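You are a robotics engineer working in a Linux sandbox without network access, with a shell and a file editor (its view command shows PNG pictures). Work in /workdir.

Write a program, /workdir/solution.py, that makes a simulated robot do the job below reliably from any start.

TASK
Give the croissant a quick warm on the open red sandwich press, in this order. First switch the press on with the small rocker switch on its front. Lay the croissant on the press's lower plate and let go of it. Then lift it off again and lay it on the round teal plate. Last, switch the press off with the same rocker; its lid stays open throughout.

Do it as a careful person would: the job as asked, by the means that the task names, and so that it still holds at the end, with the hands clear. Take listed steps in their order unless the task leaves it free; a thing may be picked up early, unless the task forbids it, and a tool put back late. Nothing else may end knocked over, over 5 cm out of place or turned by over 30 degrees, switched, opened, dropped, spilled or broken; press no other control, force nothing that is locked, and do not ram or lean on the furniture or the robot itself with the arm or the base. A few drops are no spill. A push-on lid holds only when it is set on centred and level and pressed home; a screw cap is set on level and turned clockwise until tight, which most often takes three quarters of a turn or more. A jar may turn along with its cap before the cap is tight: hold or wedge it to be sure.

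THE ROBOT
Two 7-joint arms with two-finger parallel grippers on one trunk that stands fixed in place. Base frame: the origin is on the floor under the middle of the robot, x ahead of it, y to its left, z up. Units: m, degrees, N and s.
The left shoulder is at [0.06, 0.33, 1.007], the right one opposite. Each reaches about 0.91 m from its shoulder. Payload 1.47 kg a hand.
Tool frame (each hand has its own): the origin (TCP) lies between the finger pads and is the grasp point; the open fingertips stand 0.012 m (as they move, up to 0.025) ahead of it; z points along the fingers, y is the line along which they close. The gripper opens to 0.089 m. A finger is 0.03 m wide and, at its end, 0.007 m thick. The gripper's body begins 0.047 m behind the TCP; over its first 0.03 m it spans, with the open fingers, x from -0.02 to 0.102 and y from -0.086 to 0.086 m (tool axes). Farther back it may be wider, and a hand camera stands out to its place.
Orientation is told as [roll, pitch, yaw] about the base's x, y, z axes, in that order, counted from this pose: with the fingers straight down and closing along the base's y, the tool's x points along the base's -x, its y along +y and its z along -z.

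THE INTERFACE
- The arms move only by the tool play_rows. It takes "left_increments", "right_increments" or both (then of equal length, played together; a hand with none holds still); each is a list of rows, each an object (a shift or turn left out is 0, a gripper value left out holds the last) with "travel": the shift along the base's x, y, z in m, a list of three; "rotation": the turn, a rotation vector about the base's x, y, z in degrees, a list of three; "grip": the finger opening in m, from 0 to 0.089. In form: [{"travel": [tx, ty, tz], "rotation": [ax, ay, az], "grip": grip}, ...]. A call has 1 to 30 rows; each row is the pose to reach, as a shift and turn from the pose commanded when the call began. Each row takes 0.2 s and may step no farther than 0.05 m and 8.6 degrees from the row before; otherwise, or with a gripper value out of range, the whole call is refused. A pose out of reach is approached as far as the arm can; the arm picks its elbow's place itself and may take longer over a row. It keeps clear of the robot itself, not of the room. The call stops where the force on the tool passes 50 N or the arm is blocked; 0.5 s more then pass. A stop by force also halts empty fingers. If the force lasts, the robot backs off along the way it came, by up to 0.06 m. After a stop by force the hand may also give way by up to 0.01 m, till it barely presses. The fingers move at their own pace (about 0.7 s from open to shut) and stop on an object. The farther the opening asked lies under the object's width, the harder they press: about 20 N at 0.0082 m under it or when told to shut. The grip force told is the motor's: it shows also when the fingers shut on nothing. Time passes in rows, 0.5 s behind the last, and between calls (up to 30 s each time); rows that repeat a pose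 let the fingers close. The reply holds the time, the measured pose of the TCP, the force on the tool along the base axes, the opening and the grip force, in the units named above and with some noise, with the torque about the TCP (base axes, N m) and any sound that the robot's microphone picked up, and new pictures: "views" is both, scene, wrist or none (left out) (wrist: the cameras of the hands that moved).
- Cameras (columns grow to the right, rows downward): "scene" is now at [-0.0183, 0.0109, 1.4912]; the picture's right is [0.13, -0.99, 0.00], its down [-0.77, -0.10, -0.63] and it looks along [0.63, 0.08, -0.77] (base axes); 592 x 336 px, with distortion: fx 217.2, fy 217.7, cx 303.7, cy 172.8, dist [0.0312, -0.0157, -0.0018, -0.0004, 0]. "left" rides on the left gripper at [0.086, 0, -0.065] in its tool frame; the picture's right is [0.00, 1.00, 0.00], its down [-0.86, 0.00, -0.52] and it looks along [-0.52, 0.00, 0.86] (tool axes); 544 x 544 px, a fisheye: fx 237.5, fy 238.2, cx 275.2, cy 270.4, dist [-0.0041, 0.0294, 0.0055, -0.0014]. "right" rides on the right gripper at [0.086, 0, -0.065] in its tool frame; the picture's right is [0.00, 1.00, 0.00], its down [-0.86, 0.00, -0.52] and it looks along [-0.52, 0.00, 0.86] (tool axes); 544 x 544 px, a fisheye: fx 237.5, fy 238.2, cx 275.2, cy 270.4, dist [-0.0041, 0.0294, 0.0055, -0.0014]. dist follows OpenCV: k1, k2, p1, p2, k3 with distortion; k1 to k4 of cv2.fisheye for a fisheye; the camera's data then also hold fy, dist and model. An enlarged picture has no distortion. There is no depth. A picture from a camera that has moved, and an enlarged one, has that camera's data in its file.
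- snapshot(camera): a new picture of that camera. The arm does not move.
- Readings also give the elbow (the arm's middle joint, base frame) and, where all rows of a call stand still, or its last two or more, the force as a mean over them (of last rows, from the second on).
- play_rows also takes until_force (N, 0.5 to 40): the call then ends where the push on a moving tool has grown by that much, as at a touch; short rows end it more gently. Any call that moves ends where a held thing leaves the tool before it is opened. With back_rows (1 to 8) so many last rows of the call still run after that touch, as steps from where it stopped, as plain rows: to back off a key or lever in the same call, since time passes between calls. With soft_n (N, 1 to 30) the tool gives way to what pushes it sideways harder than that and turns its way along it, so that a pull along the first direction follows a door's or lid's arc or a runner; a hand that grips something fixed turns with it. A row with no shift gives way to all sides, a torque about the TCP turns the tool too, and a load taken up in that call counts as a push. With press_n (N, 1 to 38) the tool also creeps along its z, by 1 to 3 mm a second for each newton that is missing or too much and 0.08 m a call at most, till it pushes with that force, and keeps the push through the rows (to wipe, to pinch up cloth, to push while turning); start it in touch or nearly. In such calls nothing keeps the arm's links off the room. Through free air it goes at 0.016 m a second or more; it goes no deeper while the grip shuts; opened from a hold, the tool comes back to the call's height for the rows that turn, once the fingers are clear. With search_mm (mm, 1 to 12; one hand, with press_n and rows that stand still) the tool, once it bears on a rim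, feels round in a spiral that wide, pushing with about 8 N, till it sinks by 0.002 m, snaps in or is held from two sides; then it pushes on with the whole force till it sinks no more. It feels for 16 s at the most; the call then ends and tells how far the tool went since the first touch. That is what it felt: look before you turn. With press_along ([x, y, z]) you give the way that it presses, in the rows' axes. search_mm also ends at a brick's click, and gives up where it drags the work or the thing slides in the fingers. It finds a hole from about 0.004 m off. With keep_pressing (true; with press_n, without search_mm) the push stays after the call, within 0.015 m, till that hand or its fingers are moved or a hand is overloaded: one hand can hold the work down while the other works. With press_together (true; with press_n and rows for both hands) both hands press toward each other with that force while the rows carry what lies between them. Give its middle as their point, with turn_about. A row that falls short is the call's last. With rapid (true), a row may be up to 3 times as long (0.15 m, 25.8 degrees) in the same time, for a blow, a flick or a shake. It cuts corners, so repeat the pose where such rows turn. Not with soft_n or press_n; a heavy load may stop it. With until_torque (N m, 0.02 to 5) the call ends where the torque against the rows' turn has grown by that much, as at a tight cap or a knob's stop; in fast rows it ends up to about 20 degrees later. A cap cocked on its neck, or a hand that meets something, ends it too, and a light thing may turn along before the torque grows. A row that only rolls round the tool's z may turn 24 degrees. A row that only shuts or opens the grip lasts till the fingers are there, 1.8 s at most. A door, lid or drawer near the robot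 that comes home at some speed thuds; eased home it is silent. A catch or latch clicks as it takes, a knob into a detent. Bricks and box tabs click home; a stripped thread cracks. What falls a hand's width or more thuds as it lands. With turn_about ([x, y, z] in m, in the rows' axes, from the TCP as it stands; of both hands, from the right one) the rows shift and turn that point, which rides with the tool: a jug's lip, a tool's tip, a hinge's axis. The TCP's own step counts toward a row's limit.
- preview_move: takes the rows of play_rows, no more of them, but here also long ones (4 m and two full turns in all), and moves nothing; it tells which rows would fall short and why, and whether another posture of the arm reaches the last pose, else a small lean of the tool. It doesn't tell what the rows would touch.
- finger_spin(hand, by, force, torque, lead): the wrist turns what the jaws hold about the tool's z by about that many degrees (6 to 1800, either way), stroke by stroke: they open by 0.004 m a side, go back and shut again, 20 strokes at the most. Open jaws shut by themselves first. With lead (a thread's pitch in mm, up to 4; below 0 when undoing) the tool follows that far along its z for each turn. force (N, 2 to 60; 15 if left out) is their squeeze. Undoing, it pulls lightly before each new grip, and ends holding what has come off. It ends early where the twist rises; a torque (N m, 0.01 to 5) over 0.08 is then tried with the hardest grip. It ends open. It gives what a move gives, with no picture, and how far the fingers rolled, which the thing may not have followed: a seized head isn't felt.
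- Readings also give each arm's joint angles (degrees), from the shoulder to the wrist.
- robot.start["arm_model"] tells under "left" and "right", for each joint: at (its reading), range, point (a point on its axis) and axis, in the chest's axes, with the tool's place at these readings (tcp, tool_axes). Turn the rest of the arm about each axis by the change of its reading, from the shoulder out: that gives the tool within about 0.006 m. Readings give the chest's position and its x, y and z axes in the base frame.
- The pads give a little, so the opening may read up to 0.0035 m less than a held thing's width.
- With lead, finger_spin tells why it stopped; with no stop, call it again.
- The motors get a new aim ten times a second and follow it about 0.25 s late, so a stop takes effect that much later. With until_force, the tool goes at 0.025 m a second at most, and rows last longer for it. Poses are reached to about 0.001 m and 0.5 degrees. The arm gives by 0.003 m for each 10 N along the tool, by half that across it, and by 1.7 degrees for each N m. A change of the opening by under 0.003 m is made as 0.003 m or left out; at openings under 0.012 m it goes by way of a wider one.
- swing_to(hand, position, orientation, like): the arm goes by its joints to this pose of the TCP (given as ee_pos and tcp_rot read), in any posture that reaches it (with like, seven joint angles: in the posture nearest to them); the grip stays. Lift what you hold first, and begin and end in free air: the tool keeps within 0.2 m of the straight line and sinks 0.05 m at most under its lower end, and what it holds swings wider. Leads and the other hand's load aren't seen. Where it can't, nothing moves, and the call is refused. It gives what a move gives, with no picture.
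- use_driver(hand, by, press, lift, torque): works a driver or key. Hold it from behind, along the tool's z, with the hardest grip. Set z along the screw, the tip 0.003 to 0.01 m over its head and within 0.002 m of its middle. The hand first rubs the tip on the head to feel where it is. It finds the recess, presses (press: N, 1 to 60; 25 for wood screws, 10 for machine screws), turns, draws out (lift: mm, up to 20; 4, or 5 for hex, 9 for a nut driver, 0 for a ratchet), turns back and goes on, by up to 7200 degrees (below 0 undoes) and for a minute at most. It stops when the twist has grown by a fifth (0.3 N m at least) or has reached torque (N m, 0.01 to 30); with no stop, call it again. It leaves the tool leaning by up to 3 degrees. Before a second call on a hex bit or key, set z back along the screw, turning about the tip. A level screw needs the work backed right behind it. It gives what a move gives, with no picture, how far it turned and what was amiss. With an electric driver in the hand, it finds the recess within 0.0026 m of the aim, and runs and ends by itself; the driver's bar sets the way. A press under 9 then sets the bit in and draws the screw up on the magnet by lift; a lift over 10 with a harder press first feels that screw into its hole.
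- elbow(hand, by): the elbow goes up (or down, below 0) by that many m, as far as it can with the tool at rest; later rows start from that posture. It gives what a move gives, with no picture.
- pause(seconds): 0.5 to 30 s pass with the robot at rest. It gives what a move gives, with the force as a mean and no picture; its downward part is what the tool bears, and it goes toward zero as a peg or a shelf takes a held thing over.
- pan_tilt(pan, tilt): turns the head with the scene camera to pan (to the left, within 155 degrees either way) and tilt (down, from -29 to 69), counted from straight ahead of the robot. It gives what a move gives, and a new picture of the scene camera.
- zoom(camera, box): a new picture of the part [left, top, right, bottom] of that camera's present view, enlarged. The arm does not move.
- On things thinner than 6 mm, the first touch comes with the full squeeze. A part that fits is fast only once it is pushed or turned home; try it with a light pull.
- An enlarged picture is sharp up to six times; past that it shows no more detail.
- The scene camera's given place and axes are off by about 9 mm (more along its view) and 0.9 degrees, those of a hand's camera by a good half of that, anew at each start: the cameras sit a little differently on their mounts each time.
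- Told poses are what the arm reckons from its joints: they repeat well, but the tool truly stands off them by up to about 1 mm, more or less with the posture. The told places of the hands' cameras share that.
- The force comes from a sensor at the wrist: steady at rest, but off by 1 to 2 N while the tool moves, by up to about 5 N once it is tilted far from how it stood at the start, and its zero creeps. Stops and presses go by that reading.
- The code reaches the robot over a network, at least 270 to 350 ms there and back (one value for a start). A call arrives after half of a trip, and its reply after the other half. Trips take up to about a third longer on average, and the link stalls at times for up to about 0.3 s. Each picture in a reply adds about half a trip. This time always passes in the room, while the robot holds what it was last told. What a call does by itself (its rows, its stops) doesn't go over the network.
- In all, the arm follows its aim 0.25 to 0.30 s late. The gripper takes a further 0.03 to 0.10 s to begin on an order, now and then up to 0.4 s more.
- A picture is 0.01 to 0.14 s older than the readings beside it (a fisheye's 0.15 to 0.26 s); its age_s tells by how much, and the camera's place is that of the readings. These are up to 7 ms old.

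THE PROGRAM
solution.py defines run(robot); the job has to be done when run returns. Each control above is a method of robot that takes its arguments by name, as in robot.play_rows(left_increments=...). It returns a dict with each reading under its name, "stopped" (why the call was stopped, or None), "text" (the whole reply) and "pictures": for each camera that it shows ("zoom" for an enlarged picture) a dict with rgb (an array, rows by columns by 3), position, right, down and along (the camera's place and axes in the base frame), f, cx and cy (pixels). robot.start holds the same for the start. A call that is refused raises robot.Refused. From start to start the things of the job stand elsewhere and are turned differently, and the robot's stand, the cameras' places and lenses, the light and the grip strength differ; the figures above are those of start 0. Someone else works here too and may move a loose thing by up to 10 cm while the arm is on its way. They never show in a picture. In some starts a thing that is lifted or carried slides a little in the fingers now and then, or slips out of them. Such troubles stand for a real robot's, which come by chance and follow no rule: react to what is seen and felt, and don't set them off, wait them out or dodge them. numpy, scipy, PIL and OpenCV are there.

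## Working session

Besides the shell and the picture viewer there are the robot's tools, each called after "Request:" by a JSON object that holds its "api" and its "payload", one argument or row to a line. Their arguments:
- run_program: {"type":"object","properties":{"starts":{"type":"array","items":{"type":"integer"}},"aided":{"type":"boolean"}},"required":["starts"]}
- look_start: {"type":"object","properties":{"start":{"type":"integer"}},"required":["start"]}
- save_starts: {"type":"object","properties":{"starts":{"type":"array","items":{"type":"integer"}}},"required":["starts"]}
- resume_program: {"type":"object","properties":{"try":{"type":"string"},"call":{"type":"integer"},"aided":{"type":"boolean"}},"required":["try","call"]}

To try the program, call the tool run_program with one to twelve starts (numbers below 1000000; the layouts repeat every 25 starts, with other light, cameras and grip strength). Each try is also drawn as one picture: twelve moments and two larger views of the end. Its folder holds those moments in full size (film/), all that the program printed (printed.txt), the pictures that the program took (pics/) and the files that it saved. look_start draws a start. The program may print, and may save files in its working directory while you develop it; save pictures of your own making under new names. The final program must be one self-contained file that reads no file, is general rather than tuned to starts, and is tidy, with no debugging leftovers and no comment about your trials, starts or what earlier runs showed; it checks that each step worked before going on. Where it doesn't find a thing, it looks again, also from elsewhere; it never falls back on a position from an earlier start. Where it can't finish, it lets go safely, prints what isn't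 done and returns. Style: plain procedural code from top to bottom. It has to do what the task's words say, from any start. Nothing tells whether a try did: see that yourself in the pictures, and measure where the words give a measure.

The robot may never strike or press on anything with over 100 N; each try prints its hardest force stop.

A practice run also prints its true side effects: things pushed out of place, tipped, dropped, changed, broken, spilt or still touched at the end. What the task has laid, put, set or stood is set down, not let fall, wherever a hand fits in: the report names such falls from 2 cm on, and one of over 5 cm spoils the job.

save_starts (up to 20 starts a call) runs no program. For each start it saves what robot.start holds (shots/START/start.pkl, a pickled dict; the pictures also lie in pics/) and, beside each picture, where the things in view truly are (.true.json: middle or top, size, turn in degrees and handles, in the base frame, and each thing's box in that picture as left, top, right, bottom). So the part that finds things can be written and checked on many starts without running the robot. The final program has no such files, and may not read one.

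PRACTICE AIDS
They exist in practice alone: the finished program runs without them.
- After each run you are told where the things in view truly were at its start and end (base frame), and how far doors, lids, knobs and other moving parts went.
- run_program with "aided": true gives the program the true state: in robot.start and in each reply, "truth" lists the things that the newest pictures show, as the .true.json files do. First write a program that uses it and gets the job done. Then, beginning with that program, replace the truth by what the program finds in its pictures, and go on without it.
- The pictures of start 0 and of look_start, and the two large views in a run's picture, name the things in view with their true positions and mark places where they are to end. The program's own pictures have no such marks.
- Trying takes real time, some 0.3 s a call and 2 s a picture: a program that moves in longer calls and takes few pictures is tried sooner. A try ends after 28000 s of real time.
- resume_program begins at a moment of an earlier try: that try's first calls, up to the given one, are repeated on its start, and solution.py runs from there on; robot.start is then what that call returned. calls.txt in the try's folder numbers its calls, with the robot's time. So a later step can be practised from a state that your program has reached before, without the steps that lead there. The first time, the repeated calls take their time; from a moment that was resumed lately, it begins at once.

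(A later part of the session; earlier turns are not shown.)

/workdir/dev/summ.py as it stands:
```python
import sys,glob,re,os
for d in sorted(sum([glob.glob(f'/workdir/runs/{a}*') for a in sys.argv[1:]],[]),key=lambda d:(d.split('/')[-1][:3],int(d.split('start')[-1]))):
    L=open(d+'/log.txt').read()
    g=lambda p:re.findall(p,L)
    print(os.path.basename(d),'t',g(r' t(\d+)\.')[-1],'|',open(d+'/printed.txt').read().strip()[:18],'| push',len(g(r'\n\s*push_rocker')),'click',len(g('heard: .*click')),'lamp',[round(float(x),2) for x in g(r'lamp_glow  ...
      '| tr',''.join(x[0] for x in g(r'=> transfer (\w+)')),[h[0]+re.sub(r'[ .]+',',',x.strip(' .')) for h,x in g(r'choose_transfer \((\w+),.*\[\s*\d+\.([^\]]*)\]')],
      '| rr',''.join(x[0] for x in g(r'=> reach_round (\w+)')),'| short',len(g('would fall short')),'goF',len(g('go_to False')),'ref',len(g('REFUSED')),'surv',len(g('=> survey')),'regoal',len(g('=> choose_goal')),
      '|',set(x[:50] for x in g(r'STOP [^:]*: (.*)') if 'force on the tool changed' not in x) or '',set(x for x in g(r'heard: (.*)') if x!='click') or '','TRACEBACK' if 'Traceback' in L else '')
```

```bash
cd /workdir/dev; python3 summ.py 023; f=../runs/023_start202/log.txt; n=$(grep -n "FAKE SLIP" $f | cut -d: -f1); sed -n "$((n-3)),$((n+110))p" $f | cut -c1-230 | sed -E 's/ J \[[^]]*\]//'
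```

```text
023_start201 t 200 | The croissant was  | push 2 click 2 lamp [0.47, 0.0] | tr TFT ['r15,-27,0', 'r49,0,0', 'r55,0,0'] | rr TTT | short 0 goF 0 ref 0 surv 1 regoal 0 |   
023_start202 t 361 | Not done: warming  | push 2 click 2 lamp [0.31, 0.01] | tr FFFFFFFFFF ['r35,0,0', 'r35,0,0', 'l49,0,0', 'l49,0,0', 'l49,0,0', 'l49,0,0', 'l49,0,0', 'l49,0,0', 'l49,0,0', 'l49,0,0'] | rr TTTTTTTTTT | short 0 goF 0 ref 0 surv 1 regoal 0 | {'the held thing left the tool; the commanded pose i'}  
023_start203 t 277 | Not done: laying t | push 2 click 2 lamp [0.31, 0.02] | tr TFFFFFFFFFF ['r42,0,0', 'r49,0,0', 'l55,0,-10', 'l49,-10,-10', 'l55,0,-20', 'l55,0,-20', 'l15,-10,10', 'l15,0,20'] | rr TTFFFFFF | short 0 goF 0 ref 0 surv 2 regoal 0 |   
023_start204 t 222 | The croissant was  | push 2 click 2 lamp [0.39, 0.02] | tr FTT ['r35,10,0', 'r42,0,0', 'l49,0,0'] | rr TTT | short 0 goF 0 ref 0 surv 1 regoal 0 | {'the held thing left the tool; the commanded pose i'}  
023_start205 t 207 | Not done: warming  | push 2 click 2 lamp [0.39, 0.0] | tr FFFFFFFFFF ['l15,10,0', 'l0,10,0'] | rr TT | short 0 goF 0 ref 0 surv 9 regoal 0 | {'the held thing left the tool; the commanded pose i'}  
023_start206 t 283 | The croissant was  | push 2 click 2 lamp [0.48, 0.01] | tr FFFTT ['r55,-10,-10', 'r0,-27,0', 'r42,-10,-10', 'r42,0,0', 'l49,0,0'] | rr FTTTT | short 0 goF 0 ref 0 surv 2 regoal 1 | {'the held thing left the tool; the commanded pose i'}  
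    lift  right
      #42 t77.6 play_rows right n6 <[0.5922, -0.4144, 0.9597] [9, -35, 180]> F [0.0, -0.4, -0.8] w 0.0572 2.9 C[4, 0, -9] y9 t0 foot0.924 
    => lift True  
    FAKE SLIP {'which': 0, 'at': -0.011283287136985233, 'n': 0} [-0.09958867 -0.13852884  1.01188452]
    #43 t82.5 play_rows right n20 <[0.7144, -0.1899, 1.0201] [4, -35, 180]> F [0.2, 0.6, -0.8] w 0.0572 3.0 C[4, 0, -10] y4 t3 foot0.981 
    #44 t84.0 play_rows right n1 <[0.7141, -0.1898, 1.0196] [4, -35, 180]> F [-0.1, 0.0, -0.2] w 0.0888 0.1  
    #45 t85.8 play_rows right n4 <[0.7138, -0.1894, 1.0696] [4, -35, 180]> F [-0.1, -0.3, -0.3] w 0.0888 0.0  
    #46 t87.3 play_rows right n1 <[0.7137, -0.1893, 1.0696] [4, -35, 180]> F [0.0, -0.4, -0.3] w 0.056 0.2  
    set_down  right 367
    => set_down False  
    let_go  right 367
      #47 t88.8 play_rows right n1 <[0.7137, -0.1893, 1.0696] [4, -35, 180]> F [0.1, -0.4, -0.4] w 0.0888 0.0  
      #48 t91.5 play_rows right n9 <[0.6985, -0.1904, 1.1328] [4, -35, 180]> F [-0.3, -0.2, -0.3] w 0.0888 0.0  
    => let_go None  
    find_again  right
      #49 picture right
      find_plate {middle:[0.7931, 0.2366, 0.906] fit:1} ERR [-2.9, -6.4] 
      find_croissant {frame:<[0.7665, -0.3316, 0.927] [-166, 0, 0]> fit:0.3082 cost:0.4735} ERR [9.5, -2.6, -5.0] -4.4 
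    => find_again True  
  => transfer False  
  transfer  grill_goals
    choose_transfer  ([490..<[0.8129, 0.0084, 0.985] [-10, 0, 0]>],arr)
    => choose_transfer (right,367,<[0.7926, -0.0515, 0.985] [180, 0, 0]>) [180.  35.   0.   0.] 
      #52 t96.0 play_rows right n9 <[0.7485, -0.3363, 0.9978] [14, -35, 180]> F [-0.4, -0.6, -0.2] w 0.0888 0.1 C[10, 5, -66] y18 t107 foot0.892 
    go_to True  
    reach_round  right 367
      #53 picture right
      find_plate None  
      find_croissant {frame:<[0.7494, -0.3314, 0.927] [-151, 0, 0]> fit:0.3114 cost:0.5048} ERR [-7.6, -2.4, -5.0] 11.3 
      #54 t99.4 play_rows right n9 <[0.7383, -0.3369, 0.9733] [29, -35, 180]> F [-0.1, -0.2, -0.3] w 0.0888 0.1 C[20, -2, -41] y18 t107 foot0.892 
      #55 picture right
      track_croissant {frame:<[0.7493, -0.3321, 0.927] [-152, 0, 0]> fit:0.6241 cost:0.5261} ERR [-7.7, -3.1, -5.0] 10.1 
      #56 t103.8 play_rows right n14 <[0.7417, -0.3362, 0.9544] [28, -35, 180]> F [-0.3, -0.3, -0.4] w 0.0888 0.1 C[17, -1, -22] y18 t107 foot0.892 
      #57 picture right
      track_croissant {frame:<[0.7489, -0.3317, 0.9269] [-150, 0, 0]> fit:0.6433 cost:0.5173} ERR [-8.1, -2.7, -5.1] 11.7 
      #58 t108.1 play_rows right n14 <[0.747, -0.3328, 0.9349] [30, -35, 180]> F [0.1, -0.3, -0.2] w 0.0888 0.1 C[11, -2, -3] y18 t107 foot0.892 
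      #59 picture right
      track_croissant {frame:<[0.7492, -0.3326, 0.9269] [-146, 0, 0]> fit:0.6703 cost:0.467} ERR [-7.8, -3.6, -5.1] 16.5 
    => reach_round True  
    squeeze  right 367
      #60 t110.2 play_rows right n1 <[0.747, -0.3334, 0.9355] [30, -35, 180]> F [-0.2, -0.5, 0.9] w 0.0568 2.9 C[11, 0, -3] y19 t107 foot0.892 
      #61 t111.5 pause right 0.0564 1.2 [0.15, -0.35, 1.14] 
    => squeeze True  
    lift  right
      #62 t113.6 play_rows right n6 <[0.7466, -0.3334, 0.9595] [30, -35, 180]> F [0.1, -0.7, -1.2] w 0.0564 1.4 C[11, 0, -4] y19 t107 foot0.917 
    => lift True  
    carry_to  right 367 <[0.7926, -0.0515, 0.985] [180, 0, 0]> grill_goals
      #63 t119.0 play_rows right n22 <[0.7899, -0.0523, 1.0184] [0, -35, 180]> F [0.1, -0.2, -1.2] w 0.0564 0.8 C[11, -1, -3] y-11 t107 foot0.975 
    => carry_to None  
    set_down  right 367
    => set_down False  
    let_go  right 367
      #64 t120.5 play_rows right n1 <[0.7895, -0.0515, 1.0179] [0, -35, 180]> F [-0.3, 0.1, -0.5] w 0.0888 0.0 C[11, 1, -28] y-10 t107 foot0.95 
      #65 t123.2 play_rows right n9 <[0.7735, -0.051, 1.0813] [0, -35, 180]> F [0.1, -0.5, -0.5] w 0.0888 0.1 C[27, 0, -91] y-10 t107 foot0.95 
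    => let_go None  
    find_again  right
      #66 picture right
      find_plate {middle:[0.7952, 0.2393, 0.906] fit:1} ERR [-0.8, -3.7] 
      find_croissant {frame:<[0.8006, -0.0484, 0.9849] [-10, 0, 0]> fit:0.8362 cost:0.2848} ERR [-0.4, 2.6, -5.1] 0.2 
    => find_again True  
  => transfer False  
  transfer  grill_goals
    choose_transfer  ([490..<[0.8129, 0.0084, 0.985] [-10, 0, 0]>],arr)
        #68 t130.1 play_rows right n23 <[0.3797, -0.4203, 1.2189] [5, -45, 180]> F [-0.4, -0.2, -0.7] w 0.0888 0.1  
      go_to True  
      #69 t131.6 swing_to right n0 <[0.38, -0.4199, 1.2193] [5, -45, 180]> F [0.1, -0.2, -0.8] w 0.0888 0.2  
    => choose_transfer (left,437,<[0.8126, -0.0516, 0.985] [150, 0, 0]>) [180.  49.   0.   0.] 
      #72 t138.6 play_rows left n26 <[0.7718, -0.0435, 1.0544] [-10, -49, 180]> F [-0.2, 0.2, -0.3] w 0.0888 0.0 C[30, -2, -64] y-10 t107 foot0.95 
    go_to True  
    reach_round  left 437
      #73 picture left
      find_plate {middle:[0.7989, 0.2353, 0.906] fit:0.7778} ERR [2.9, -7.7] 
      find_croissant {frame:<[0.8026, -0.0512, 0.9849] [-10, 0, 0]> fit:0.784 cost:0.2965} ERR [1.6, -0.2, -5.1] 0.1 
      #74 t142.1 play_rows left n9 <[0.7817, -0.0478, 1.0322] [-10, -49, -180]> F [-0.3, 0.5, 0.2] w 0.0888 0.1 C[20, 0, -42] y-10 t107 foot0.95 
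      #75 picture left
      track_croissant {frame:<[0.8022, -0.0506, 0.9847] [170, 0, 0]> fit:0.7415 cost:0.3548} ERR [1.2, 0.4, -5.3] -0.0 
      #76 t146.3 play_rows left n14 <[0.7888, -0.0474, 1.0132] [-10, -49, -180]> F [-0.2, 0.1, 0.1] w 0.0888 0.0 C[13, -1, -23] y-10 t107 foot0.95 
      #77 picture left
      track_croissant {frame:<[0.8024, -0.0506, 0.9845] [170, 0, 0]> fit:0.6967 cost:0.4082} ERR [1.4, 0.4, -5.5] -0.2 
      #78 t150.6 play_rows left n14 <[0.7953, -0.0495, 0.9931] [-10, -49, 180]> F [-0.1, 0.3, 0.1] w 0.0888 0.1 C[6, 0, -3] y-10 t107 foot0.95 
      #79 picture left
      track_croissant {frame:<[0.8008, -0.0499, 0.9843] [169, 0, 0]> fit:0.5602 cost:0.482} ERR [-0.2, 1.1, -5.7] -0.5 
    => reach_round True  
    squeeze  left 437
      #80 t152.6 play_rows left n1 <[0.7952, -0.0497, 0.9935] [-10, -49, 180]> F [-0.2, 0.4, 0.6] w 0.0564 1.5 C[6, 1, -4] y-10 t107 foot0.95 
      #81 t153.9 pause left 0.0564 0.6 [-0.11, 0.39, 0.68] 
    => squeeze False  
    #82 t155.4 play_rows left n1 <[0.7951, -0.0496, 0.993] [-10, -49, 180]> F [-0.2, 0.3, 0.0] w 0.0888 0.1 C[6, 1, -3] y-10 t107 foot0.95 
    #83 t158.1 play_rows left n9 <[0.7721, -0.0435, 1.0544] [-10, -48, 180]> F [-0.5, 0.3, -0.6] w 0.0888 0.0 C[30, -1, -64] y-10 t107 foot0.95 
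    find_again  left
      #84 picture left
      find_plate {middle:[0.799, 0.2346, 0.906] fit:0.7778} ERR [3.0, -8.4] 
      find_croissant {frame:<[0.8025, -0.051, 0.9849] [-10, 0, 0]> fit:0.7698 cost:0.3159} ERR [1.5, -1.0, -5.1] 0.0 
    => find_again True  
  => transfer False  
  transfer  grill_goals
    choose_transfer  ([490..<[0.8129, 0.0084, 0.985] [-10, 0, 0]>],arr)
    => choose_transfer (left,437,<[0.8126, -0.0516, 0.985] [150, 0, 0]>) [180.  49.   0.   0.] 
      #87 t160.9 play_rows left n1 <[0.7739, -0.046, 1.0544] [-10, -49, 180]> F [-0.5, 0.3, -0.2] w 0.0888 0.0 C[27, 1, -64] y-10 t107 foot0.95 
    go_to True  
    reach_round  left 437
      #88 picture left
      find_plate {middle:[0.7989, 0.2346, 0.906] fit:0.7639} ERR [2.9, -8.4] 
      find_croissant {frame:<[0.8021, -0.0508, 0.9849] [-10, 0, 0]> fit:0.7937 cost:0.305} ERR [1.1, -0.8, -5.1] 0.1 
      #89 t164.4 play_rows left n9 <[0.7814, -0.0468, 1.0319] [-10, -49, 180]> F [-0.1, 0.2, 0.4] w 0.0888 0.2 C[20, 0, -42] y-10 t107 foot0.95 
      #90 picture left
      track_croissant {frame:<[0.8021, -0.0502, 0.9847] [170, 0, 0]> fit:0.7755 cost:0.3479} ERR [1.1, -0.2, -5.3] -0.1 
      #91 t168.7 play_rows left n14 <[0.7884, -0.0487, 1.013] [-10, -49, -179]> F [-0.1, 0.3, 0.3] w 0.0888 0.1 C[13, 1, -23] y-10 t107 foot0.95 
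      #92 picture left
      track_croissant {frame:<[0.803, -0.0505, 0.9846] [170, 0, 0]> fit:0.6532 cost:0.4006} ERR [2.0, -0.5, -5.4] -0.1 
      #93 t173.0 play_rows left n14 <[0.7955, -0.0489, 0.9937] [-10, -49, 180]> F [-0.2, 0.3, 0.1] w 0.0888 0.0 C[6, 0, -4] y-10 t107 foot0.95 
      #94 picture left
      track_croissant {frame:<[0.8003, -0.0495, 0.9844] [169, 0, 0]> fit:0.5453 cost:0.5071} ERR [-0.7, 0.5, -5.6] -0.7 
    => reach_round True  
```

View /workdir/runs/023_start202/film.png

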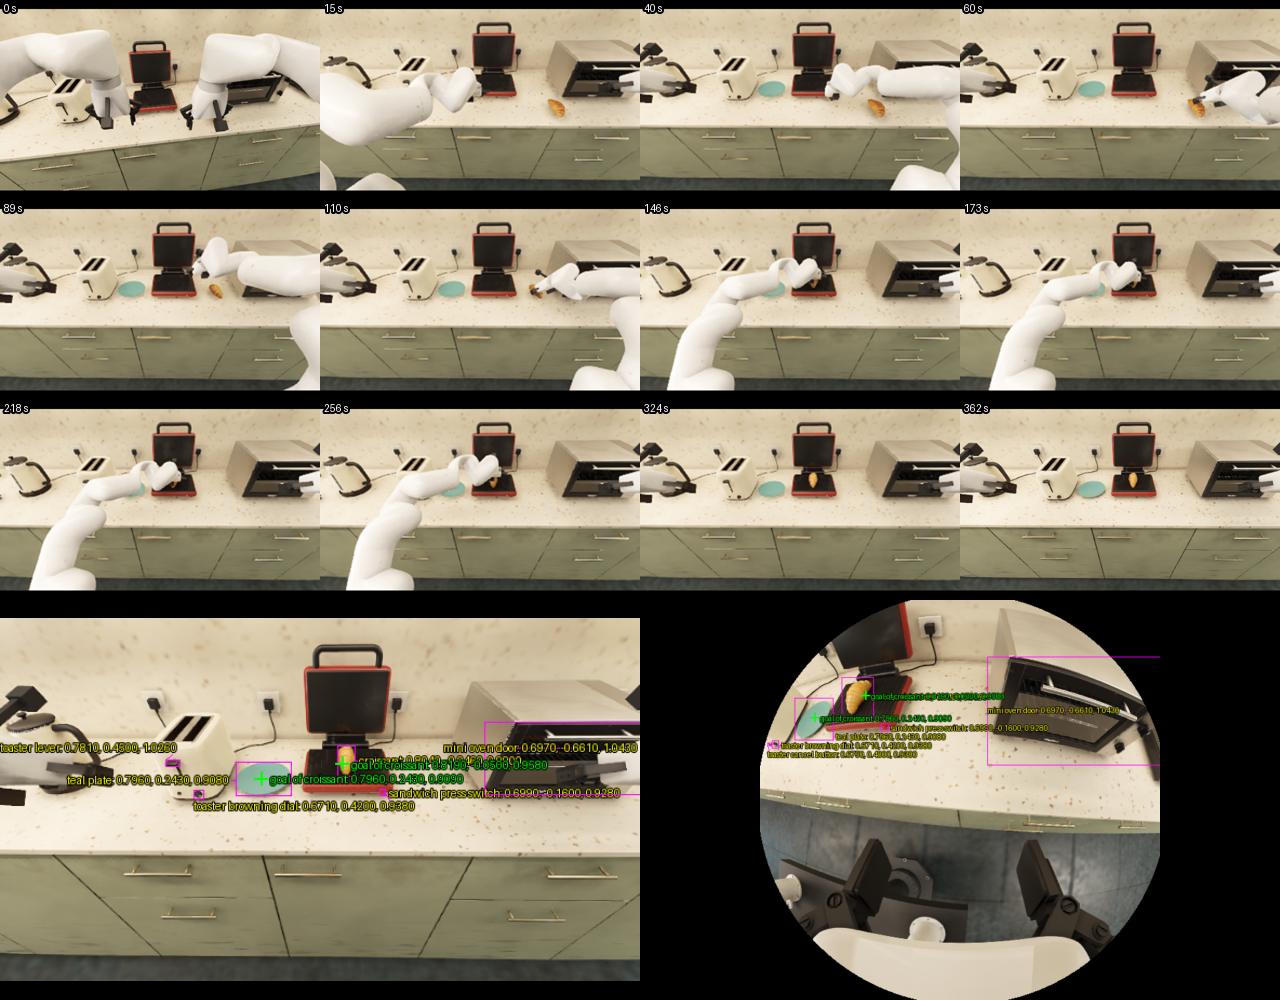

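```bash
cd /workdir/dev; f=../runs/023_start203/log.txt; n=$(grep -n "FAKE SLIP" $f | cut -d: -f1); sed -n "$((n-1)),$((n+125))p" $f | sed -E 's/ J \[[^]]*\]//' | grep -v "go_to True\|picture\|choose_transfer  (\|=> let_go\|find_again" | cut -c1-200 | sed 's/^ *//'
```

```text
=> lift True  
FAKE SLIP {'which': 1, 'at': -0.0028585614519598904, 'n': 1} [-0.07026675  0.14674558  1.00801335]
#63 t117.7 play_rows right n11 <[0.7379, 0.0916, 1.017] [35, -49, -180]> F [0.1, 0.2, -0.3] w 0.0572 3.0 C[7, -1, -11] y35 t0 foot0.979 
#64 t119.1 play_rows right n1 <[0.7382, 0.0908, 1.0171] [35, -49, -180]> F [-0.1, -0.1, 0.0] w 0.0888 0.1 C[13, 50, -85] y8 t107 foot0.892 
#65 t120.7 play_rows right n4 <[0.738, 0.0912, 1.0669] [35, -49, 180]> F [0.1, 0.1, 0.2] w 0.0888 0.1  
#66 t122.1 play_rows right n1 <[0.7382, 0.0908, 1.0672] [35, -49, -180]> F [0.1, 0.1, 0.0] w 0.056 0.0  
set_down  right 437
=> set_down False  
let_go  right 437
#67 t123.6 play_rows right n1 <[0.7382, 0.0908, 1.0672] [35, -49, -180]> F [0.2, 0.0, 0.1] w 0.0888 0.1  
#68 t126.2 play_rows right n9 <[0.7206, 0.0777, 1.1283] [35, -49, -180]> F [0.1, -0.3, 0.0] w 0.0888 0.1  
find_plate {middle:[0.6716, 0.2456, 0.906] fit:0.7778} ERR [-4.4, -3.4] 
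find_croissant {frame:<[0.7128, 0.1411, 0.927] [5, 0, 0]> fit:0.3436 cost:0.409} ERR [-7.2, 2.1, -5.0] -2.8 
=> transfer False  
transfer  plate_goals
=> choose_transfer None  
=> choose_transfer None  
push_clear 
#71 t133.2 play_rows right n25 <[0.3801, -0.4202, 1.2196] [5, -45, -180]> F [0.0, -0.1, -0.3] w 0.0888 0.0  
#72 t134.7 swing_to right n0 <[0.3802, -0.4201, 1.2201] [5, -45, -180]> F [-0.1, 0.0, 0.0] w 0.0888 0.0  
#73 t136.3 play_rows left n1 <[0.3803, 0.4198, 1.2204] [-5, -45, 180]> F [0.1, 0.3, 0.1] w 0.0 17.7  
#75 t141.8 play_rows left n21 <[0.7157, 0.1007, 1.0207] [0, -25, 180]> F [-0.2, 0.2, 0.0] w 0.0 17.4 C[5, 38, -89] y8 t107 foot0.892 
#76 t148.2 play_rows left n28 <[0.7159, 0.1016, 0.9799] [0, -25, 180]> F [0.0, 0.3, 0.2] w 0.0 17.4 C[4, 37, -48] y8 t107 foot0.892 
#77 t150.2 play_rows left n16 <[0.7163, 0.1006, 0.9755] [0, -25, -180]> F [-0.1, 0.3, 1.1] w 0.0 17.5 C[4, 38, -43] y8 t107 foot0.892 STOP stopped in row 6 (left hand): the force on the tool cha
#78 t155.4 play_rows left n22 <[0.7159, 0.1329, 0.9772] [0, -25, -180]> F [0.3, -1.7, 2.5] w 0.0 16.9 C[4, 23, -46] y5 t109 foot0.891 
#79 t158.0 play_rows left n9 <[0.7158, 0.1332, 1.0414] [0, -25, -180]> F [-0.1, 0.1, 0.1] w 0.0 17.3 C[4, 22, -109] y5 t107 foot0.892 
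#80 t159.7 play_rows left n1 <[0.7159, 0.1333, 1.0415] [0, -25, -180]> F [0.0, 0.2, 0.1] w 0.0888 0.1 C[4, 22, -110] y5 t107 foot0.892 
find_plate {middle:[0.6707, 0.2615, 0.906] fit:0.5694} ERR [-1.3, -2.5] 
find_croissant {frame:<[0.7157, 0.1596, 0.927] [-1, 0, 0]> fit:0.3426 cost:0.4658} ERR [-4.3, 4.6, -5.0] -5.7 
=> push_clear True  
=> transfer False  
transfer  plate_goals
=> choose_transfer (left,471,<[0.6707, 0.2615, 0.933] [-170, 0, 0]>) [180.  55.   0. -10.] 
#84 t164.0 play_rows left n5 <[0.6814, 0.1659, 0.9973] [-11, -55, -180]> F [0.1, 0.1, 0.2] w 0.0888 0.0 C[40, -3, -65] y5 t107 foot0.892 
reach_round  left 471
find_plate {middle:[0.6703, 0.2649, 0.906] fit:0.6389} ERR [-1.7, 0.9] 
find_croissant {frame:<[0.728, 0.1534, 0.927] [-7, 0, 0]> fit:0.2634 cost:0.5483} ERR [8.0, -1.6, -5.0] -12.1 
=> reach_round False  
#86 t165.7 play_rows left n1 <[0.6819, 0.166, 0.9975] [-11, -55, -180]> F [0.2, 0.4, 0.3] w 0.0888 0.1 C[39, -4, -66] y5 t107 foot0.892 
find_plate {middle:[0.6702, 0.2646, 0.906] fit:0.6389} ERR [-1.8, 0.6] 
find_croissant {frame:<[0.7303, 0.1516, 0.933] [-14, 0, 0]> fit:0.2645 cost:0.5649} ERR [10.3, -3.4, 1.0] -19.3 
=> transfer False  
transfer  plate_goals
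=> choose_transfer (left,431,<[0.6702, 0.2646, 0.933] [-160, 0, 0]>) [180.  49. -10. -10.] 
#90 t169.7 play_rows left n3 <[0.7059, 0.1735, 1.0033] [-13, -48, 165]> F [0.2, 0.3, 0.1] w 0.0888 0.2 C[20, -11, -71] y5 t107 foot0.892 
reach_round  left 431
find_plate {middle:[0.6696, 0.2652, 0.906] fit:0.4583} ERR [-2.4, 1.2] 
find_croissant {frame:<[0.7296, 0.1511, 0.927] [-4, 0, 0]> fit:0.2857 cost:0.5635} ERR [9.6, -3.9, -5.0] -8.8 
=> reach_round False  
#92 t172.2 play_rows left n1 <[0.7073, 0.1761, 1.0034] [-13, -48, 165]> F [0.7, 0.1, 0.3] w 0.0888 0.1 C[20, -14, -71] y5 t107 foot0.892 
find_plate {middle:[0.6697, 0.2653, 0.906] fit:0.4306} ERR [-2.3, 1.3] 
find_croissant {frame:<[0.7298, 0.1511, 0.927] [176, 0, 0]> fit:0.2875 cost:0.5619} ERR [9.8, -3.9, -5.0] -8.6 
=> transfer False  
transfer  plate_goals
=> choose_transfer None  
=> choose_transfer None  
push_clear 
#94 t174.8 play_rows left n1 <[0.7072, 0.1759, 1.0034] [-13, -48, 165]> F [0.3, 0.2, 0.1] w 0.0 20.1 C[20, -14, -71] y5 t107 foot0.892 
#96 t177.0 play_rows left n5 <[0.7328, 0.1127, 1.0198] [0, -25, 180]> F [0.6, 0.8, -0.2] w 0.0 19.2 C[-13, 42, -88] y5 t107 foot0.892 
#97 t183.4 play_rows left n28 <[0.7327, 0.1102, 0.9789] [0, -25, 180]> F [0.1, 0.2, 0.2] w 0.0 19.7 C[-13, 45, -47] y5 t107 foot0.892 
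#98 t186.8 play_rows left n15 <[0.7335, 0.1113, 0.9633] [0, -25, 180]> F [0.3, 0.6, 0.8] w 0.0 19.2 C[-13, 44, -31] y5 t107 foot0.892 STOP stopped in row 13 (left hand): the force on the tool ch
#99 t190.6 play_rows left n15 <[0.7331, 0.1335, 0.9644] [0, -25, 180]> F [0.6, -1.0, 1.7] w 0.0 19.8 C[-15, 30, -32] y23 t107 foot0.892 
#100 t193.3 play_rows left n9 <[0.7328, 0.1331, 1.0295] [0, -25, 180]> F [0.1, 0.1, 0.1] w 0.0 19.4 C[-15, 29, -98] y23 t107 foot0.892 
#101 t194.9 play_rows left n1 <[0.7331, 0.134, 1.029] [1, -25, 180]> F [0.1, 0.2, 0.3] w 0.0888 0.1 C[-15, 28, -97] y23 t107 foot0.892 
find_plate {middle:[0.6681, 0.2676, 0.906] fit:0.5694} ERR [-0.9, -1.4] 
find_croissant {frame:<[0.7142, 0.1658, 0.927] [-161, 0, 0]> fit:0.3165 cost:0.442} ERR [-3.8, 3.8, -5.0] -4.1 
=> push_clear True  
=> transfer False  
transfer  plate_goals
=> choose_transfer (left,470,<[0.6681, 0.2676, 0.933] [-160, 0, 0]>) [180.  55.   0. -20.] 
#105 t198.0 play_rows left n5 <[0.679, 0.1659, 0.9975] [-2, -55, -180]> F [0.4, 0.2, 0.3] w 0.0888 0.1 C[39, -3, -66] y23 t107 foot0.892 
reach_round  left 470
find_plate {middle:[0.6676, 0.2694, 0.906] fit:0.7083} ERR [-1.4, 0.4] 
find_croissant {frame:<[0.7256, 0.1628, 0.927] [-165, 0, 0]> fit:0.2974 cost:0.5628} ERR [7.6, 0.8, -5.0] -8.0 
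#107 t201.8 play_rows left n11 <[0.7007, 0.1651, 0.9734] [-5, -55, 180]> F [0.2, 0.2, 0.6] w 0.0888 0.0 C[17, -2, -41] y23 t107 foot0.892 
track_croissant {frame:<[0.7275, 0.165, 0.927] [-170, 0, 0]> fit:0.499 cost:0.6051} ERR [9.5, 3.0, -5.0] -13.0 
#109 t205.9 play_rows left n14 <[0.7107, 0.168, 0.9549] [-10, -55, -180]> F [0.1, 0.3, 0.2] w 0.0888 0.1 C[8, -5, -23] y23 t107 foot0.892 
track_croissant {frame:<[0.7088, 0.1633, 0.9269] [-162, 0, 0]> fit:0.5656 cost:0.6033} ERR [-9.2, 1.3, -5.1] -5.2 
=> reach_round False  
#111 t208.6 play_rows left n7 <[0.6779, 0.1658, 0.9974] [-1, -55, 180]> F [-0.2, 0.3, 0.4] w 0.0888 0.0 C[40, -3, -65] y23 t107 foot0.892 
find_plate {middle:[0.6678, 0.2695, 0.906] fit:0.7083} ERR [-1.2, 0.5] 
find_croissant {frame:<[0.7265, 0.165, 0.927] [9, 0, 0]> fit:0.2572 cost:0.5499} ERR [8.5, 3.0, -5.0] -14.0 
=> transfer False  
transfer  plate_goals
=> choose_transfer (left,470,<[0.6678, 0.2695, 0.933] [-160, 0, 0]>) [180.  55.   0. -20.] 
#115 t211.1 play_rows left n2 <[0.6926, 0.1724, 0.9971] [-11, -55, -180]> F [0.1, 0.0, 0.3] w 0.0888 0.2 C[27, -5, -65] y23 t107 foot0.892 
reach_round  left 470
```

View /workdir/runs/023_start203/film.png

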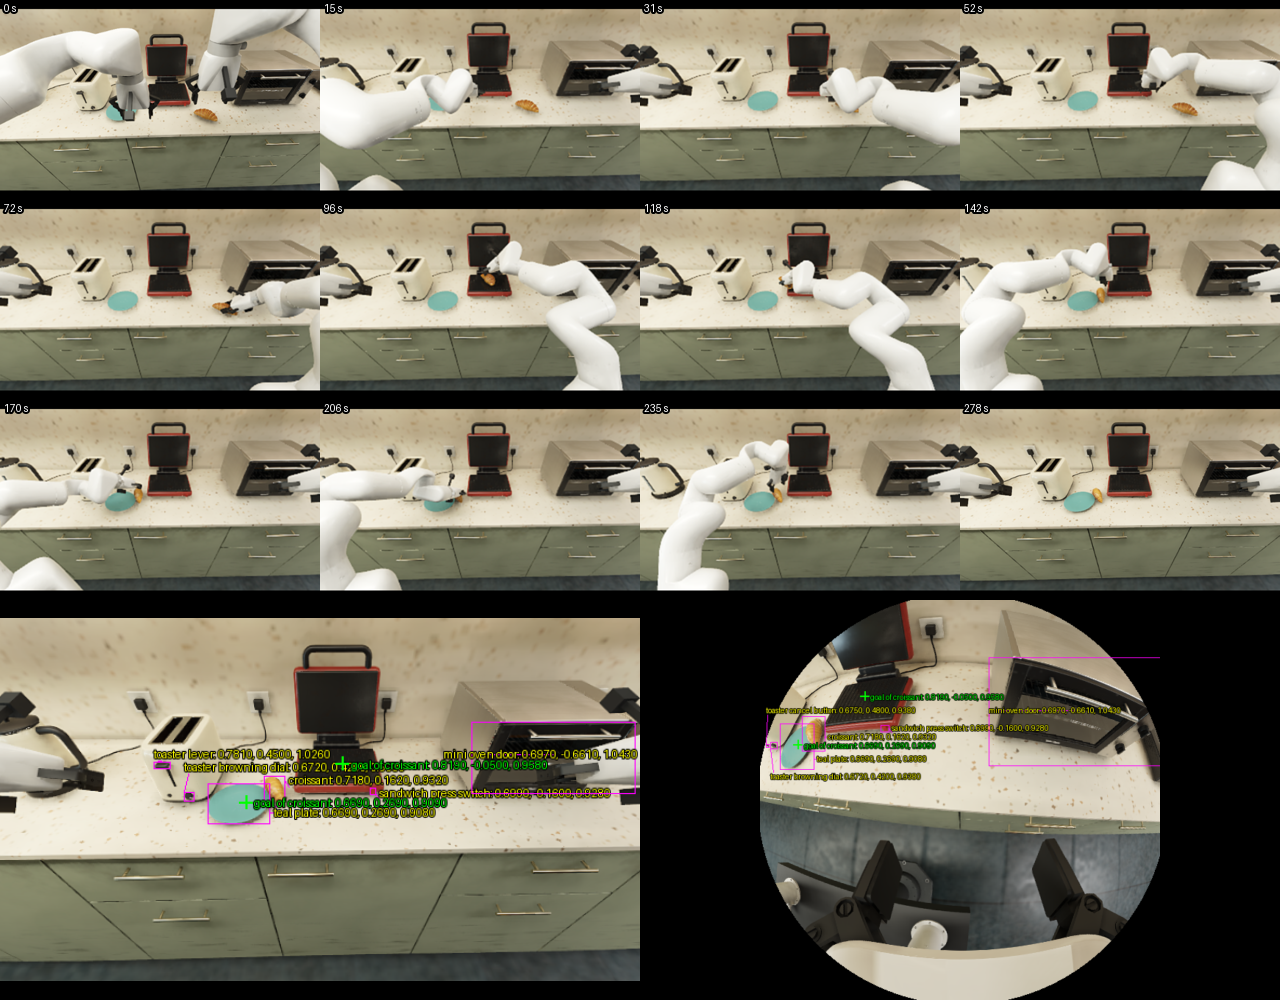

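```bash
cd /workdir/dev; f=../runs/023_start205/log.txt; sed -E 's/ J \[[^]]*\]//' $f | grep -v "go_to True\|picture\|choose_transfer  (\|=> let_go\|find_again\|camera_shift" | cut -c1-210 | sed 's/^ *//' | sed -n '1,135p'
```

```text
survey 
#1 t4.1 swing_to left n0 <[0.3802, 0.4197, 1.2203] [-5, -45, 180]> F [0.1, -0.3, 0.1] w 0.0887 0.0  
#2 t7.3 swing_to right n0 <[0.3798, -0.4198, 1.2204] [5, -45, 180]> F [-0.4, 0.7, 0.4] w 0.0887 0.0  
find_press {frame:<[0.6604, 0.5082, 0.0] [45, 0, 0]> fit:0.990202} ERR [10.4, 0.2] 
find_press None  
find_press {frame:<[0.6548, 0.4921, 0.0] [44, 0, 0]> fit:0.9948298} ERR [4.8, -15.9] 
find_plate {middle:[0.4443, 0.7111, 0.906] fit:0.7778} ERR [6.3, 6.1] 
find_plate {middle:[1.0444, -0.9388, 0.906] fit:0.4028} ERR [606.4, -1643.8] 
find_plate {middle:[0.4492, 0.6938, 0.906] fit:1} ERR [11.2, -11.2] 
find_croissant {frame:<[0.7633, 0.1465, 0.927] [81, 0, 0]> fit:0.9076 cost:0.162} ERR [8.3, -0.5, -0.0] 1.5 
find_croissant {frame:<[0.7596, 0.1651, 0.927] [80, 0, 0]> fit:0.9367 cost:0.09341} ERR [4.6, 18.1, -0.0] 1.2 
find_croissant {frame:<[0.7456, 0.1252, 0.927] [67, 0, 0]> fit:0.8125 cost:0.2318} ERR [-9.4, -21.8, -0.0] -12.1 
=> survey True  
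find_neighbour (-0.108,-0.516)  
find_neighbour (-0.114,0.482)  
inspect_press  left 0.12
#7 t14.3 play_rows left n9 <[0.4049, 0.4235, 1.0398] [45, -40, 180]> F [-0.2, 0.0, -0.1] w 0.0887 0.2  
find_press {frame:<[0.6471, 0.5078, 0.0] [45, 0, 0]> fit:0.8994422} ERR [-2.9, -0.2] 
find_rocker -0.1007  
find_plate {middle:[0.4377, 0.702, 0.906] fit:1} ERR [-0.3, -3.0] 
find_croissant None  
=> inspect_press pic  
inspect_press  right -0.09
#10 t18.2 play_rows left n9 <[0.3808, 0.4202, 1.22] [-5, -45, -180]> F [0.7, -0.6, -0.1] w 0.0887 0.1  
#11 t19.3 swing_to left n0 <[0.3801, 0.42, 1.2198] [-5, -45, 180]> F [0.2, 0.0, -0.1] w 0.0887 0.1  
#13 t26.1 play_rows right n28 <[0.53, 0.2282, 1.0519] [42, -40, -180]> F [-0.2, 0.6, -0.6] w 0.0887 0.1  
#14 t27.6 play_rows right n2 <[0.5408, 0.2747, 1.0396] [45, -40, 180]> F [-0.1, 0.7, -0.3] w 0.0887 0.0  
find_press {frame:<[0.6466, 0.509, 0.0] [46, 0, 0]> fit:0.8804828} ERR [-3.4, 1.0] 
find_rocker -0.109  
find_plate {middle:[0.4333, 0.7008, 0.906] fit:0.5972} ERR [-4.7, -4.2] 
find_croissant {frame:<[0.7518, 0.1541, 0.9269] [-100, 0, 0]> fit:0.8649 cost:0.2641} ERR [-3.2, 7.1, -0.1] 1.4 
=> inspect_press pic  
find_neighbour (-0.114,-0.466)  
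find_neighbour (-0.12,0.406)  
switch_press  on=True
inspect_press  left -0.089
#17 t35.3 play_rows right n28 <[0.3907, -0.3744, 1.2083] [8, -45, -180]> F [-0.5, 0.4, -0.4] w 0.0887 0.0  
#18 t36.5 play_rows right n2 <[0.3793, -0.4199, 1.22] [5, -45, 180]> F [-0.6, 1.0, 0.4] w 0.0887 0.1  
#19 t37.5 swing_to right n0 <[0.3794, -0.4198, 1.2197] [5, -45, 180]> F [-0.6, 0.7, 0.2] w 0.0887 0.1  
#21 t41.1 play_rows left n12 <[0.542, 0.276, 1.0397] [46, -40, -180]> F [-0.1, 0.4, 0.1] w 0.0887 0.1  
find_press {frame:<[0.6493, 0.5061, 0.0] [45, 0, 0]> fit:0.88322544} ERR [-0.7, -1.9] 
find_rocker -0.1085  
find_plate {middle:[0.4387, 0.7, 0.906] fit:0.625} ERR [0.7, -5.0] 
find_croissant {frame:<[0.7518, 0.1488, 0.9269] [80, 0, 0]> fit:0.8603 cost:0.2237} ERR [-3.2, 1.8, -0.1] 1.2 
=> inspect_press pic  
push_rocker  left 25 [-0.131, -0.1085, 0.921] 12
#23 t43.5 play_rows left n1 <[0.5418, 0.2755, 1.0397] [46, -40, 180]> F [0.1, 0.1, -0.1] w 0.0 20.3  
#25 t45.5 play_rows left n4 <[0.6146, 0.3193, 1.0035] [44, -25, -180]> F [-0.2, -0.1, -0.2] w 0.0 20.6  
#26 t51.9 play_rows left n28 <[0.6149, 0.3209, 0.9473] [45, -25, 180]> F [0.0, 0.0, -0.2] w 0.0 20.7  
#27 t54.0 play_rows left n6 <[0.6155, 0.3193, 0.9381] [45, -25, 180]> F [0.0, 0.4, -0.2] w 0.0 20.6  
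#28 t59.9 play_rows left n26 <[0.6188, 0.3244, 0.937] [45, -25, 180]> F [0.0, 0.1, -0.1] w 0.0 20.5   heard: click
#29 t61.1 play_rows left n2 <[0.6146, 0.3197, 0.938] [45, -25, 180]> F [0.0, 0.2, -0.1] w 0.0 20.5  
#30 t63.4 play_rows left n7 <[0.6146, 0.3194, 1.0018] [44, -25, -180]> F [-0.2, -0.1, -0.3] w 0.0 21.0  
=> push_rocker None  
inspect_press  left -0.0885
#31 t65.0 play_rows left n1 <[0.6149, 0.3199, 1.0017] [44, -25, -180]> F [-0.1, 0.1, -0.3] w 0.0883 0.0  
#33 t67.0 play_rows left n4 <[0.5405, 0.2745, 1.04] [45, -40, 180]> F [-0.1, 0.0, -0.2] w 0.0883 0.1  
find_press {frame:<[0.6485, 0.5064, 0.0] [45, 0, 0]> fit:0.88341355} ERR [-1.5, -1.6] 
find_rocker -0.1095  
find_plate {middle:[0.4378, 0.7015, 0.906] fit:0.5972} ERR [-0.2, -3.5] 
find_croissant {frame:<[0.7525, 0.1484, 0.9269] [-100, 0, 0]> fit:0.8761 cost:0.2154} ERR [-2.5, 1.4, -0.1] 1.2 
=> inspect_press pic  
lamp_glow 0.38906902  
=> switch_press True  
lay_croissant  grill_goals on_grill
transfer  grill_goals
=> choose_transfer (left,302,<[0.645, 0.5029, 0.985] [180, 0, 0]>) [180.  15.  10.   0.] 
#37 t74.2 play_rows left n21 <[0.7414, 0.158, 1.0] [-102, -14, -169]> F [0.2, -0.2, -0.3] w 0.0883 0.1 C[10, 14, -73] y79 t0 foot0.9 
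reach_round  left 302
find_plate None  
find_croissant {frame:<[0.757, 0.1452, 0.927] [79, 0, 0]> fit:0.9178 cost:0.1968} ERR [2.0, -1.8, 0.0] 0.4 
#39 t77.5 play_rows left n9 <[0.7489, 0.1517, 0.9764] [-103, -15, -170]> F [0.1, 0.0, 0.0] w 0.0883 0.1 C[4, 6, -49] y79 t0 foot0.9 
track_croissant {frame:<[0.757, 0.1438, 0.9271] [79, 0, 0]> fit:0.8544 cost:0.2631} ERR [2.0, -3.2, 0.1] 0.4 
#41 t81.6 play_rows left n14 <[0.7525, 0.1467, 0.9564] [-103, -15, -170]> F [0.0, 0.1, 0.1] w 0.0883 0.0 C[-1, 2, -29] y79 t0 foot0.9 
track_croissant {frame:<[0.7568, 0.1452, 0.927] [79, 0, 0]> fit:1 cost:0.1214} ERR [1.8, -1.8, 0.0] -0.0 
#43 t85.7 play_rows left n14 <[0.7552, 0.1463, 0.9364] [-104, -15, -169]> F [0.1, -0.1, 0.0] w 0.0883 0.1 C[-1, 0, -9] y79 t0 foot0.9 
track_croissant {frame:<[0.7566, 0.1448, 0.9269] [78, 0, 0]> fit:0.9677 cost:0.1436} ERR [1.6, -2.2, -0.1] -0.5 
=> reach_round True  
squeeze  left 302
#45 t87.5 play_rows left n1 <[0.7554, 0.1462, 0.9376] [-104, -15, -169]> F [-0.3, 0.2, 2.0] w 0.0568 3.4 C[0, 2, -11] y79 t1 foot0.9 
#46 t88.8 pause left 0.0568 2.8 [0.56, 0.18, 2.23] 
=> squeeze True  
lift  left
#47 t90.9 play_rows left n6 <[0.7555, 0.1465, 0.9617] [-104, -15, -169]> F [0.2, 0.0, -0.4] w 0.0568 2.7 C[0, 2, -10] y79 t1 foot0.924 
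=> lift True  
FAKE SLIP {'which': 0, 'at': 0.030551562396395938, 'n': 0} [-0.0971832  -0.18073932  1.012035  ]
#48 t94.5 play_rows left n14 <[0.7041, 0.3088, 1.0213] [-58, -15, -169]> F [0.0, -0.1, -0.8] w 0.0568 2.3 C[0, 1, -10] y125 t2 foot0.983 
#49 t95.7 play_rows left n1 <[0.7043, 0.3087, 1.0214] [-58, -15, -169]> F [0.1, 0.0, -0.1] w 0.0883 0.1 C[23, 68, -92] y108 t165 foot0.893 
#50 t97.3 play_rows left n4 <[0.7044, 0.3088, 1.0709] [-58, -15, -169]> F [0.1, 0.0, -0.1] w 0.0883 0.0  
#51 t98.8 play_rows left n1 <[0.7044, 0.3088, 1.071] [-58, -15, -169]> F [0.0, 0.0, -0.1] w 0.0557 0.1  
set_down  left 302
=> set_down False  
let_go  left 302
#52 t100.0 play_rows left n1 <[0.7044, 0.3088, 1.071] [-58, -15, -169]> F [0.1, 0.1, -0.1] w 0.0883 0.0  
#53 t102.6 play_rows left n9 <[0.6911, 0.3079, 1.1348] [-58, -15, -169]> F [0.0, 0.1, 0.0] w 0.0883 0.1  
find_plate None  
find_croissant {frame:<[0.764, 0.3354, 0.9271] [101, 0, 0]> fit:1 cost:0.1129} ERR [1.0, 1.4, 0.1] 0.4 
=> transfer False  
transfer  grill_goals
=> choose_transfer (left,267,<[0.645, 0.5029, 0.985] [170, 0, 0]>) [180.   0.  10.   0.] 
#57 t106.5 play_rows left n6 <[0.7521, 0.3307, 1.0009] [-78, 0, -170]> F [-0.1, 0.2, -0.2] w 0.0883 0.0 C[1, 11, -74] y101 t180 foot0.9 
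reach_round  left 267
find_plate None  
find_croissant {frame:<[0.7641, 0.3341, 0.9271] [101, 0, 0]> fit:1 cost:0.1261} ERR [1.1, 0.1, 0.1] 0.2 
#59 t109.8 play_rows left n9 <[0.7559, 0.3304, 0.9762] [-78, 0, -170]> F [0.1, 0.1, 0.2] w 0.0883 0.0 C[-1, 8, -49] y101 t180 foot0.9 
track_croissant {frame:<[0.764, 0.3339, 0.9273] [101, 0, 0]> fit:1 cost:0.1319} ERR [1.0, -0.1, 0.3] -0.1 
#61 t113.9 play_rows left n14 <[0.7587, 0.3309, 0.9562] [-79, 0, -170]> F [-0.1, 0.1, -0.1] w 0.0883 0.1 C[-1, 5, -29] y101 t180 foot0.9 
track_croissant {frame:<[0.764, 0.3331, 0.9274] [101, 0, 0]> fit:1 cost:0.1152} ERR [1.0, -0.9, 0.4] 0.2 
#63 t118.0 play_rows left n14 <[0.7632, 0.3305, 0.9365] [-79, 0, -170]> F [0.0, 0.0, 0.0] w 0.0883 0.0 C[-3, 1, -9] y101 t180 foot0.9 
track_croissant {frame:<[0.764, 0.332, 0.9274] [102, 0, 0]> fit:0.9667 cost:0.1129} ERR [1.0, -2.0, 0.4] 1.0 
=> reach_round True  
squeeze  left 267
#65 t119.8 play_rows left n1 <[0.7633, 0.3308, 0.9383] [-79, 0, -170]> F [0.3, 0.2, 2.3] w 0.0568 3.3 C[-2, 3, -11] y101 t179 foot0.9 
#66 t121.1 pause left 0.0568 3.2 [0.38, 0.26, 2.38] 
=> squeeze True  
lift  left
#67 t123.1 play_rows left n6 <[0.7634, 0.3304, 0.9616] [-79, 0, -170]> F [0.0, 0.2, -0.7] w 0.0568 2.5 C[-3, 2, -11] y101 t179 foot0.924 
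=> lift True  
carry_to  left 267 <[0.645, 0.5029, 0.985] [170, 0, 0]> grill_goals
#68 t126.8 play_rows left n17 <[0.6861, 0.4274, 0.982] [-31, -2, -172]> F [-0.1, -2.3, 0.0] w 0.0557 1.0 C[60, -19, -43] y156 t134 foot0.867 STOP stopped in row 11 (left hand): the held thing left the too
=> carry_to None  
set_down  left 267
=> set_down False  
let_go  left 267
#69 t128.4 play_rows left n1 <[0.686, 0.4287, 0.9809] [-31, -2, -172]> F [0.1, 0.0, -0.2] w 0.0883 0.1 C[61, -21, -42] y156 t134 foot0.867 
#70 t131.1 play_rows left n9 <[0.6799, 0.4223, 1.046] [-31, -2, -172]> F [0.2, 0.0, -0.2] w 0.0883 0.1 C[64, -12, -107] y156 t134 foot0.867 
find_plate {middle:[0.44, 0.7051, 0.906] fit:0.6667} ERR [5.0, -6.9] 
find_croissant {frame:<[0.7298, 0.3895, 0.9406] [152, -16, 0]> fit:0.479 cost:0.1491} ERR [-4.2, 3.5, 1.6] -4.1 
=> transfer False  
transfer  grill_goals
=> choose_transfer None  
=> choose_transfer None  
push_clear 
=> push_clear False  
survey 
```

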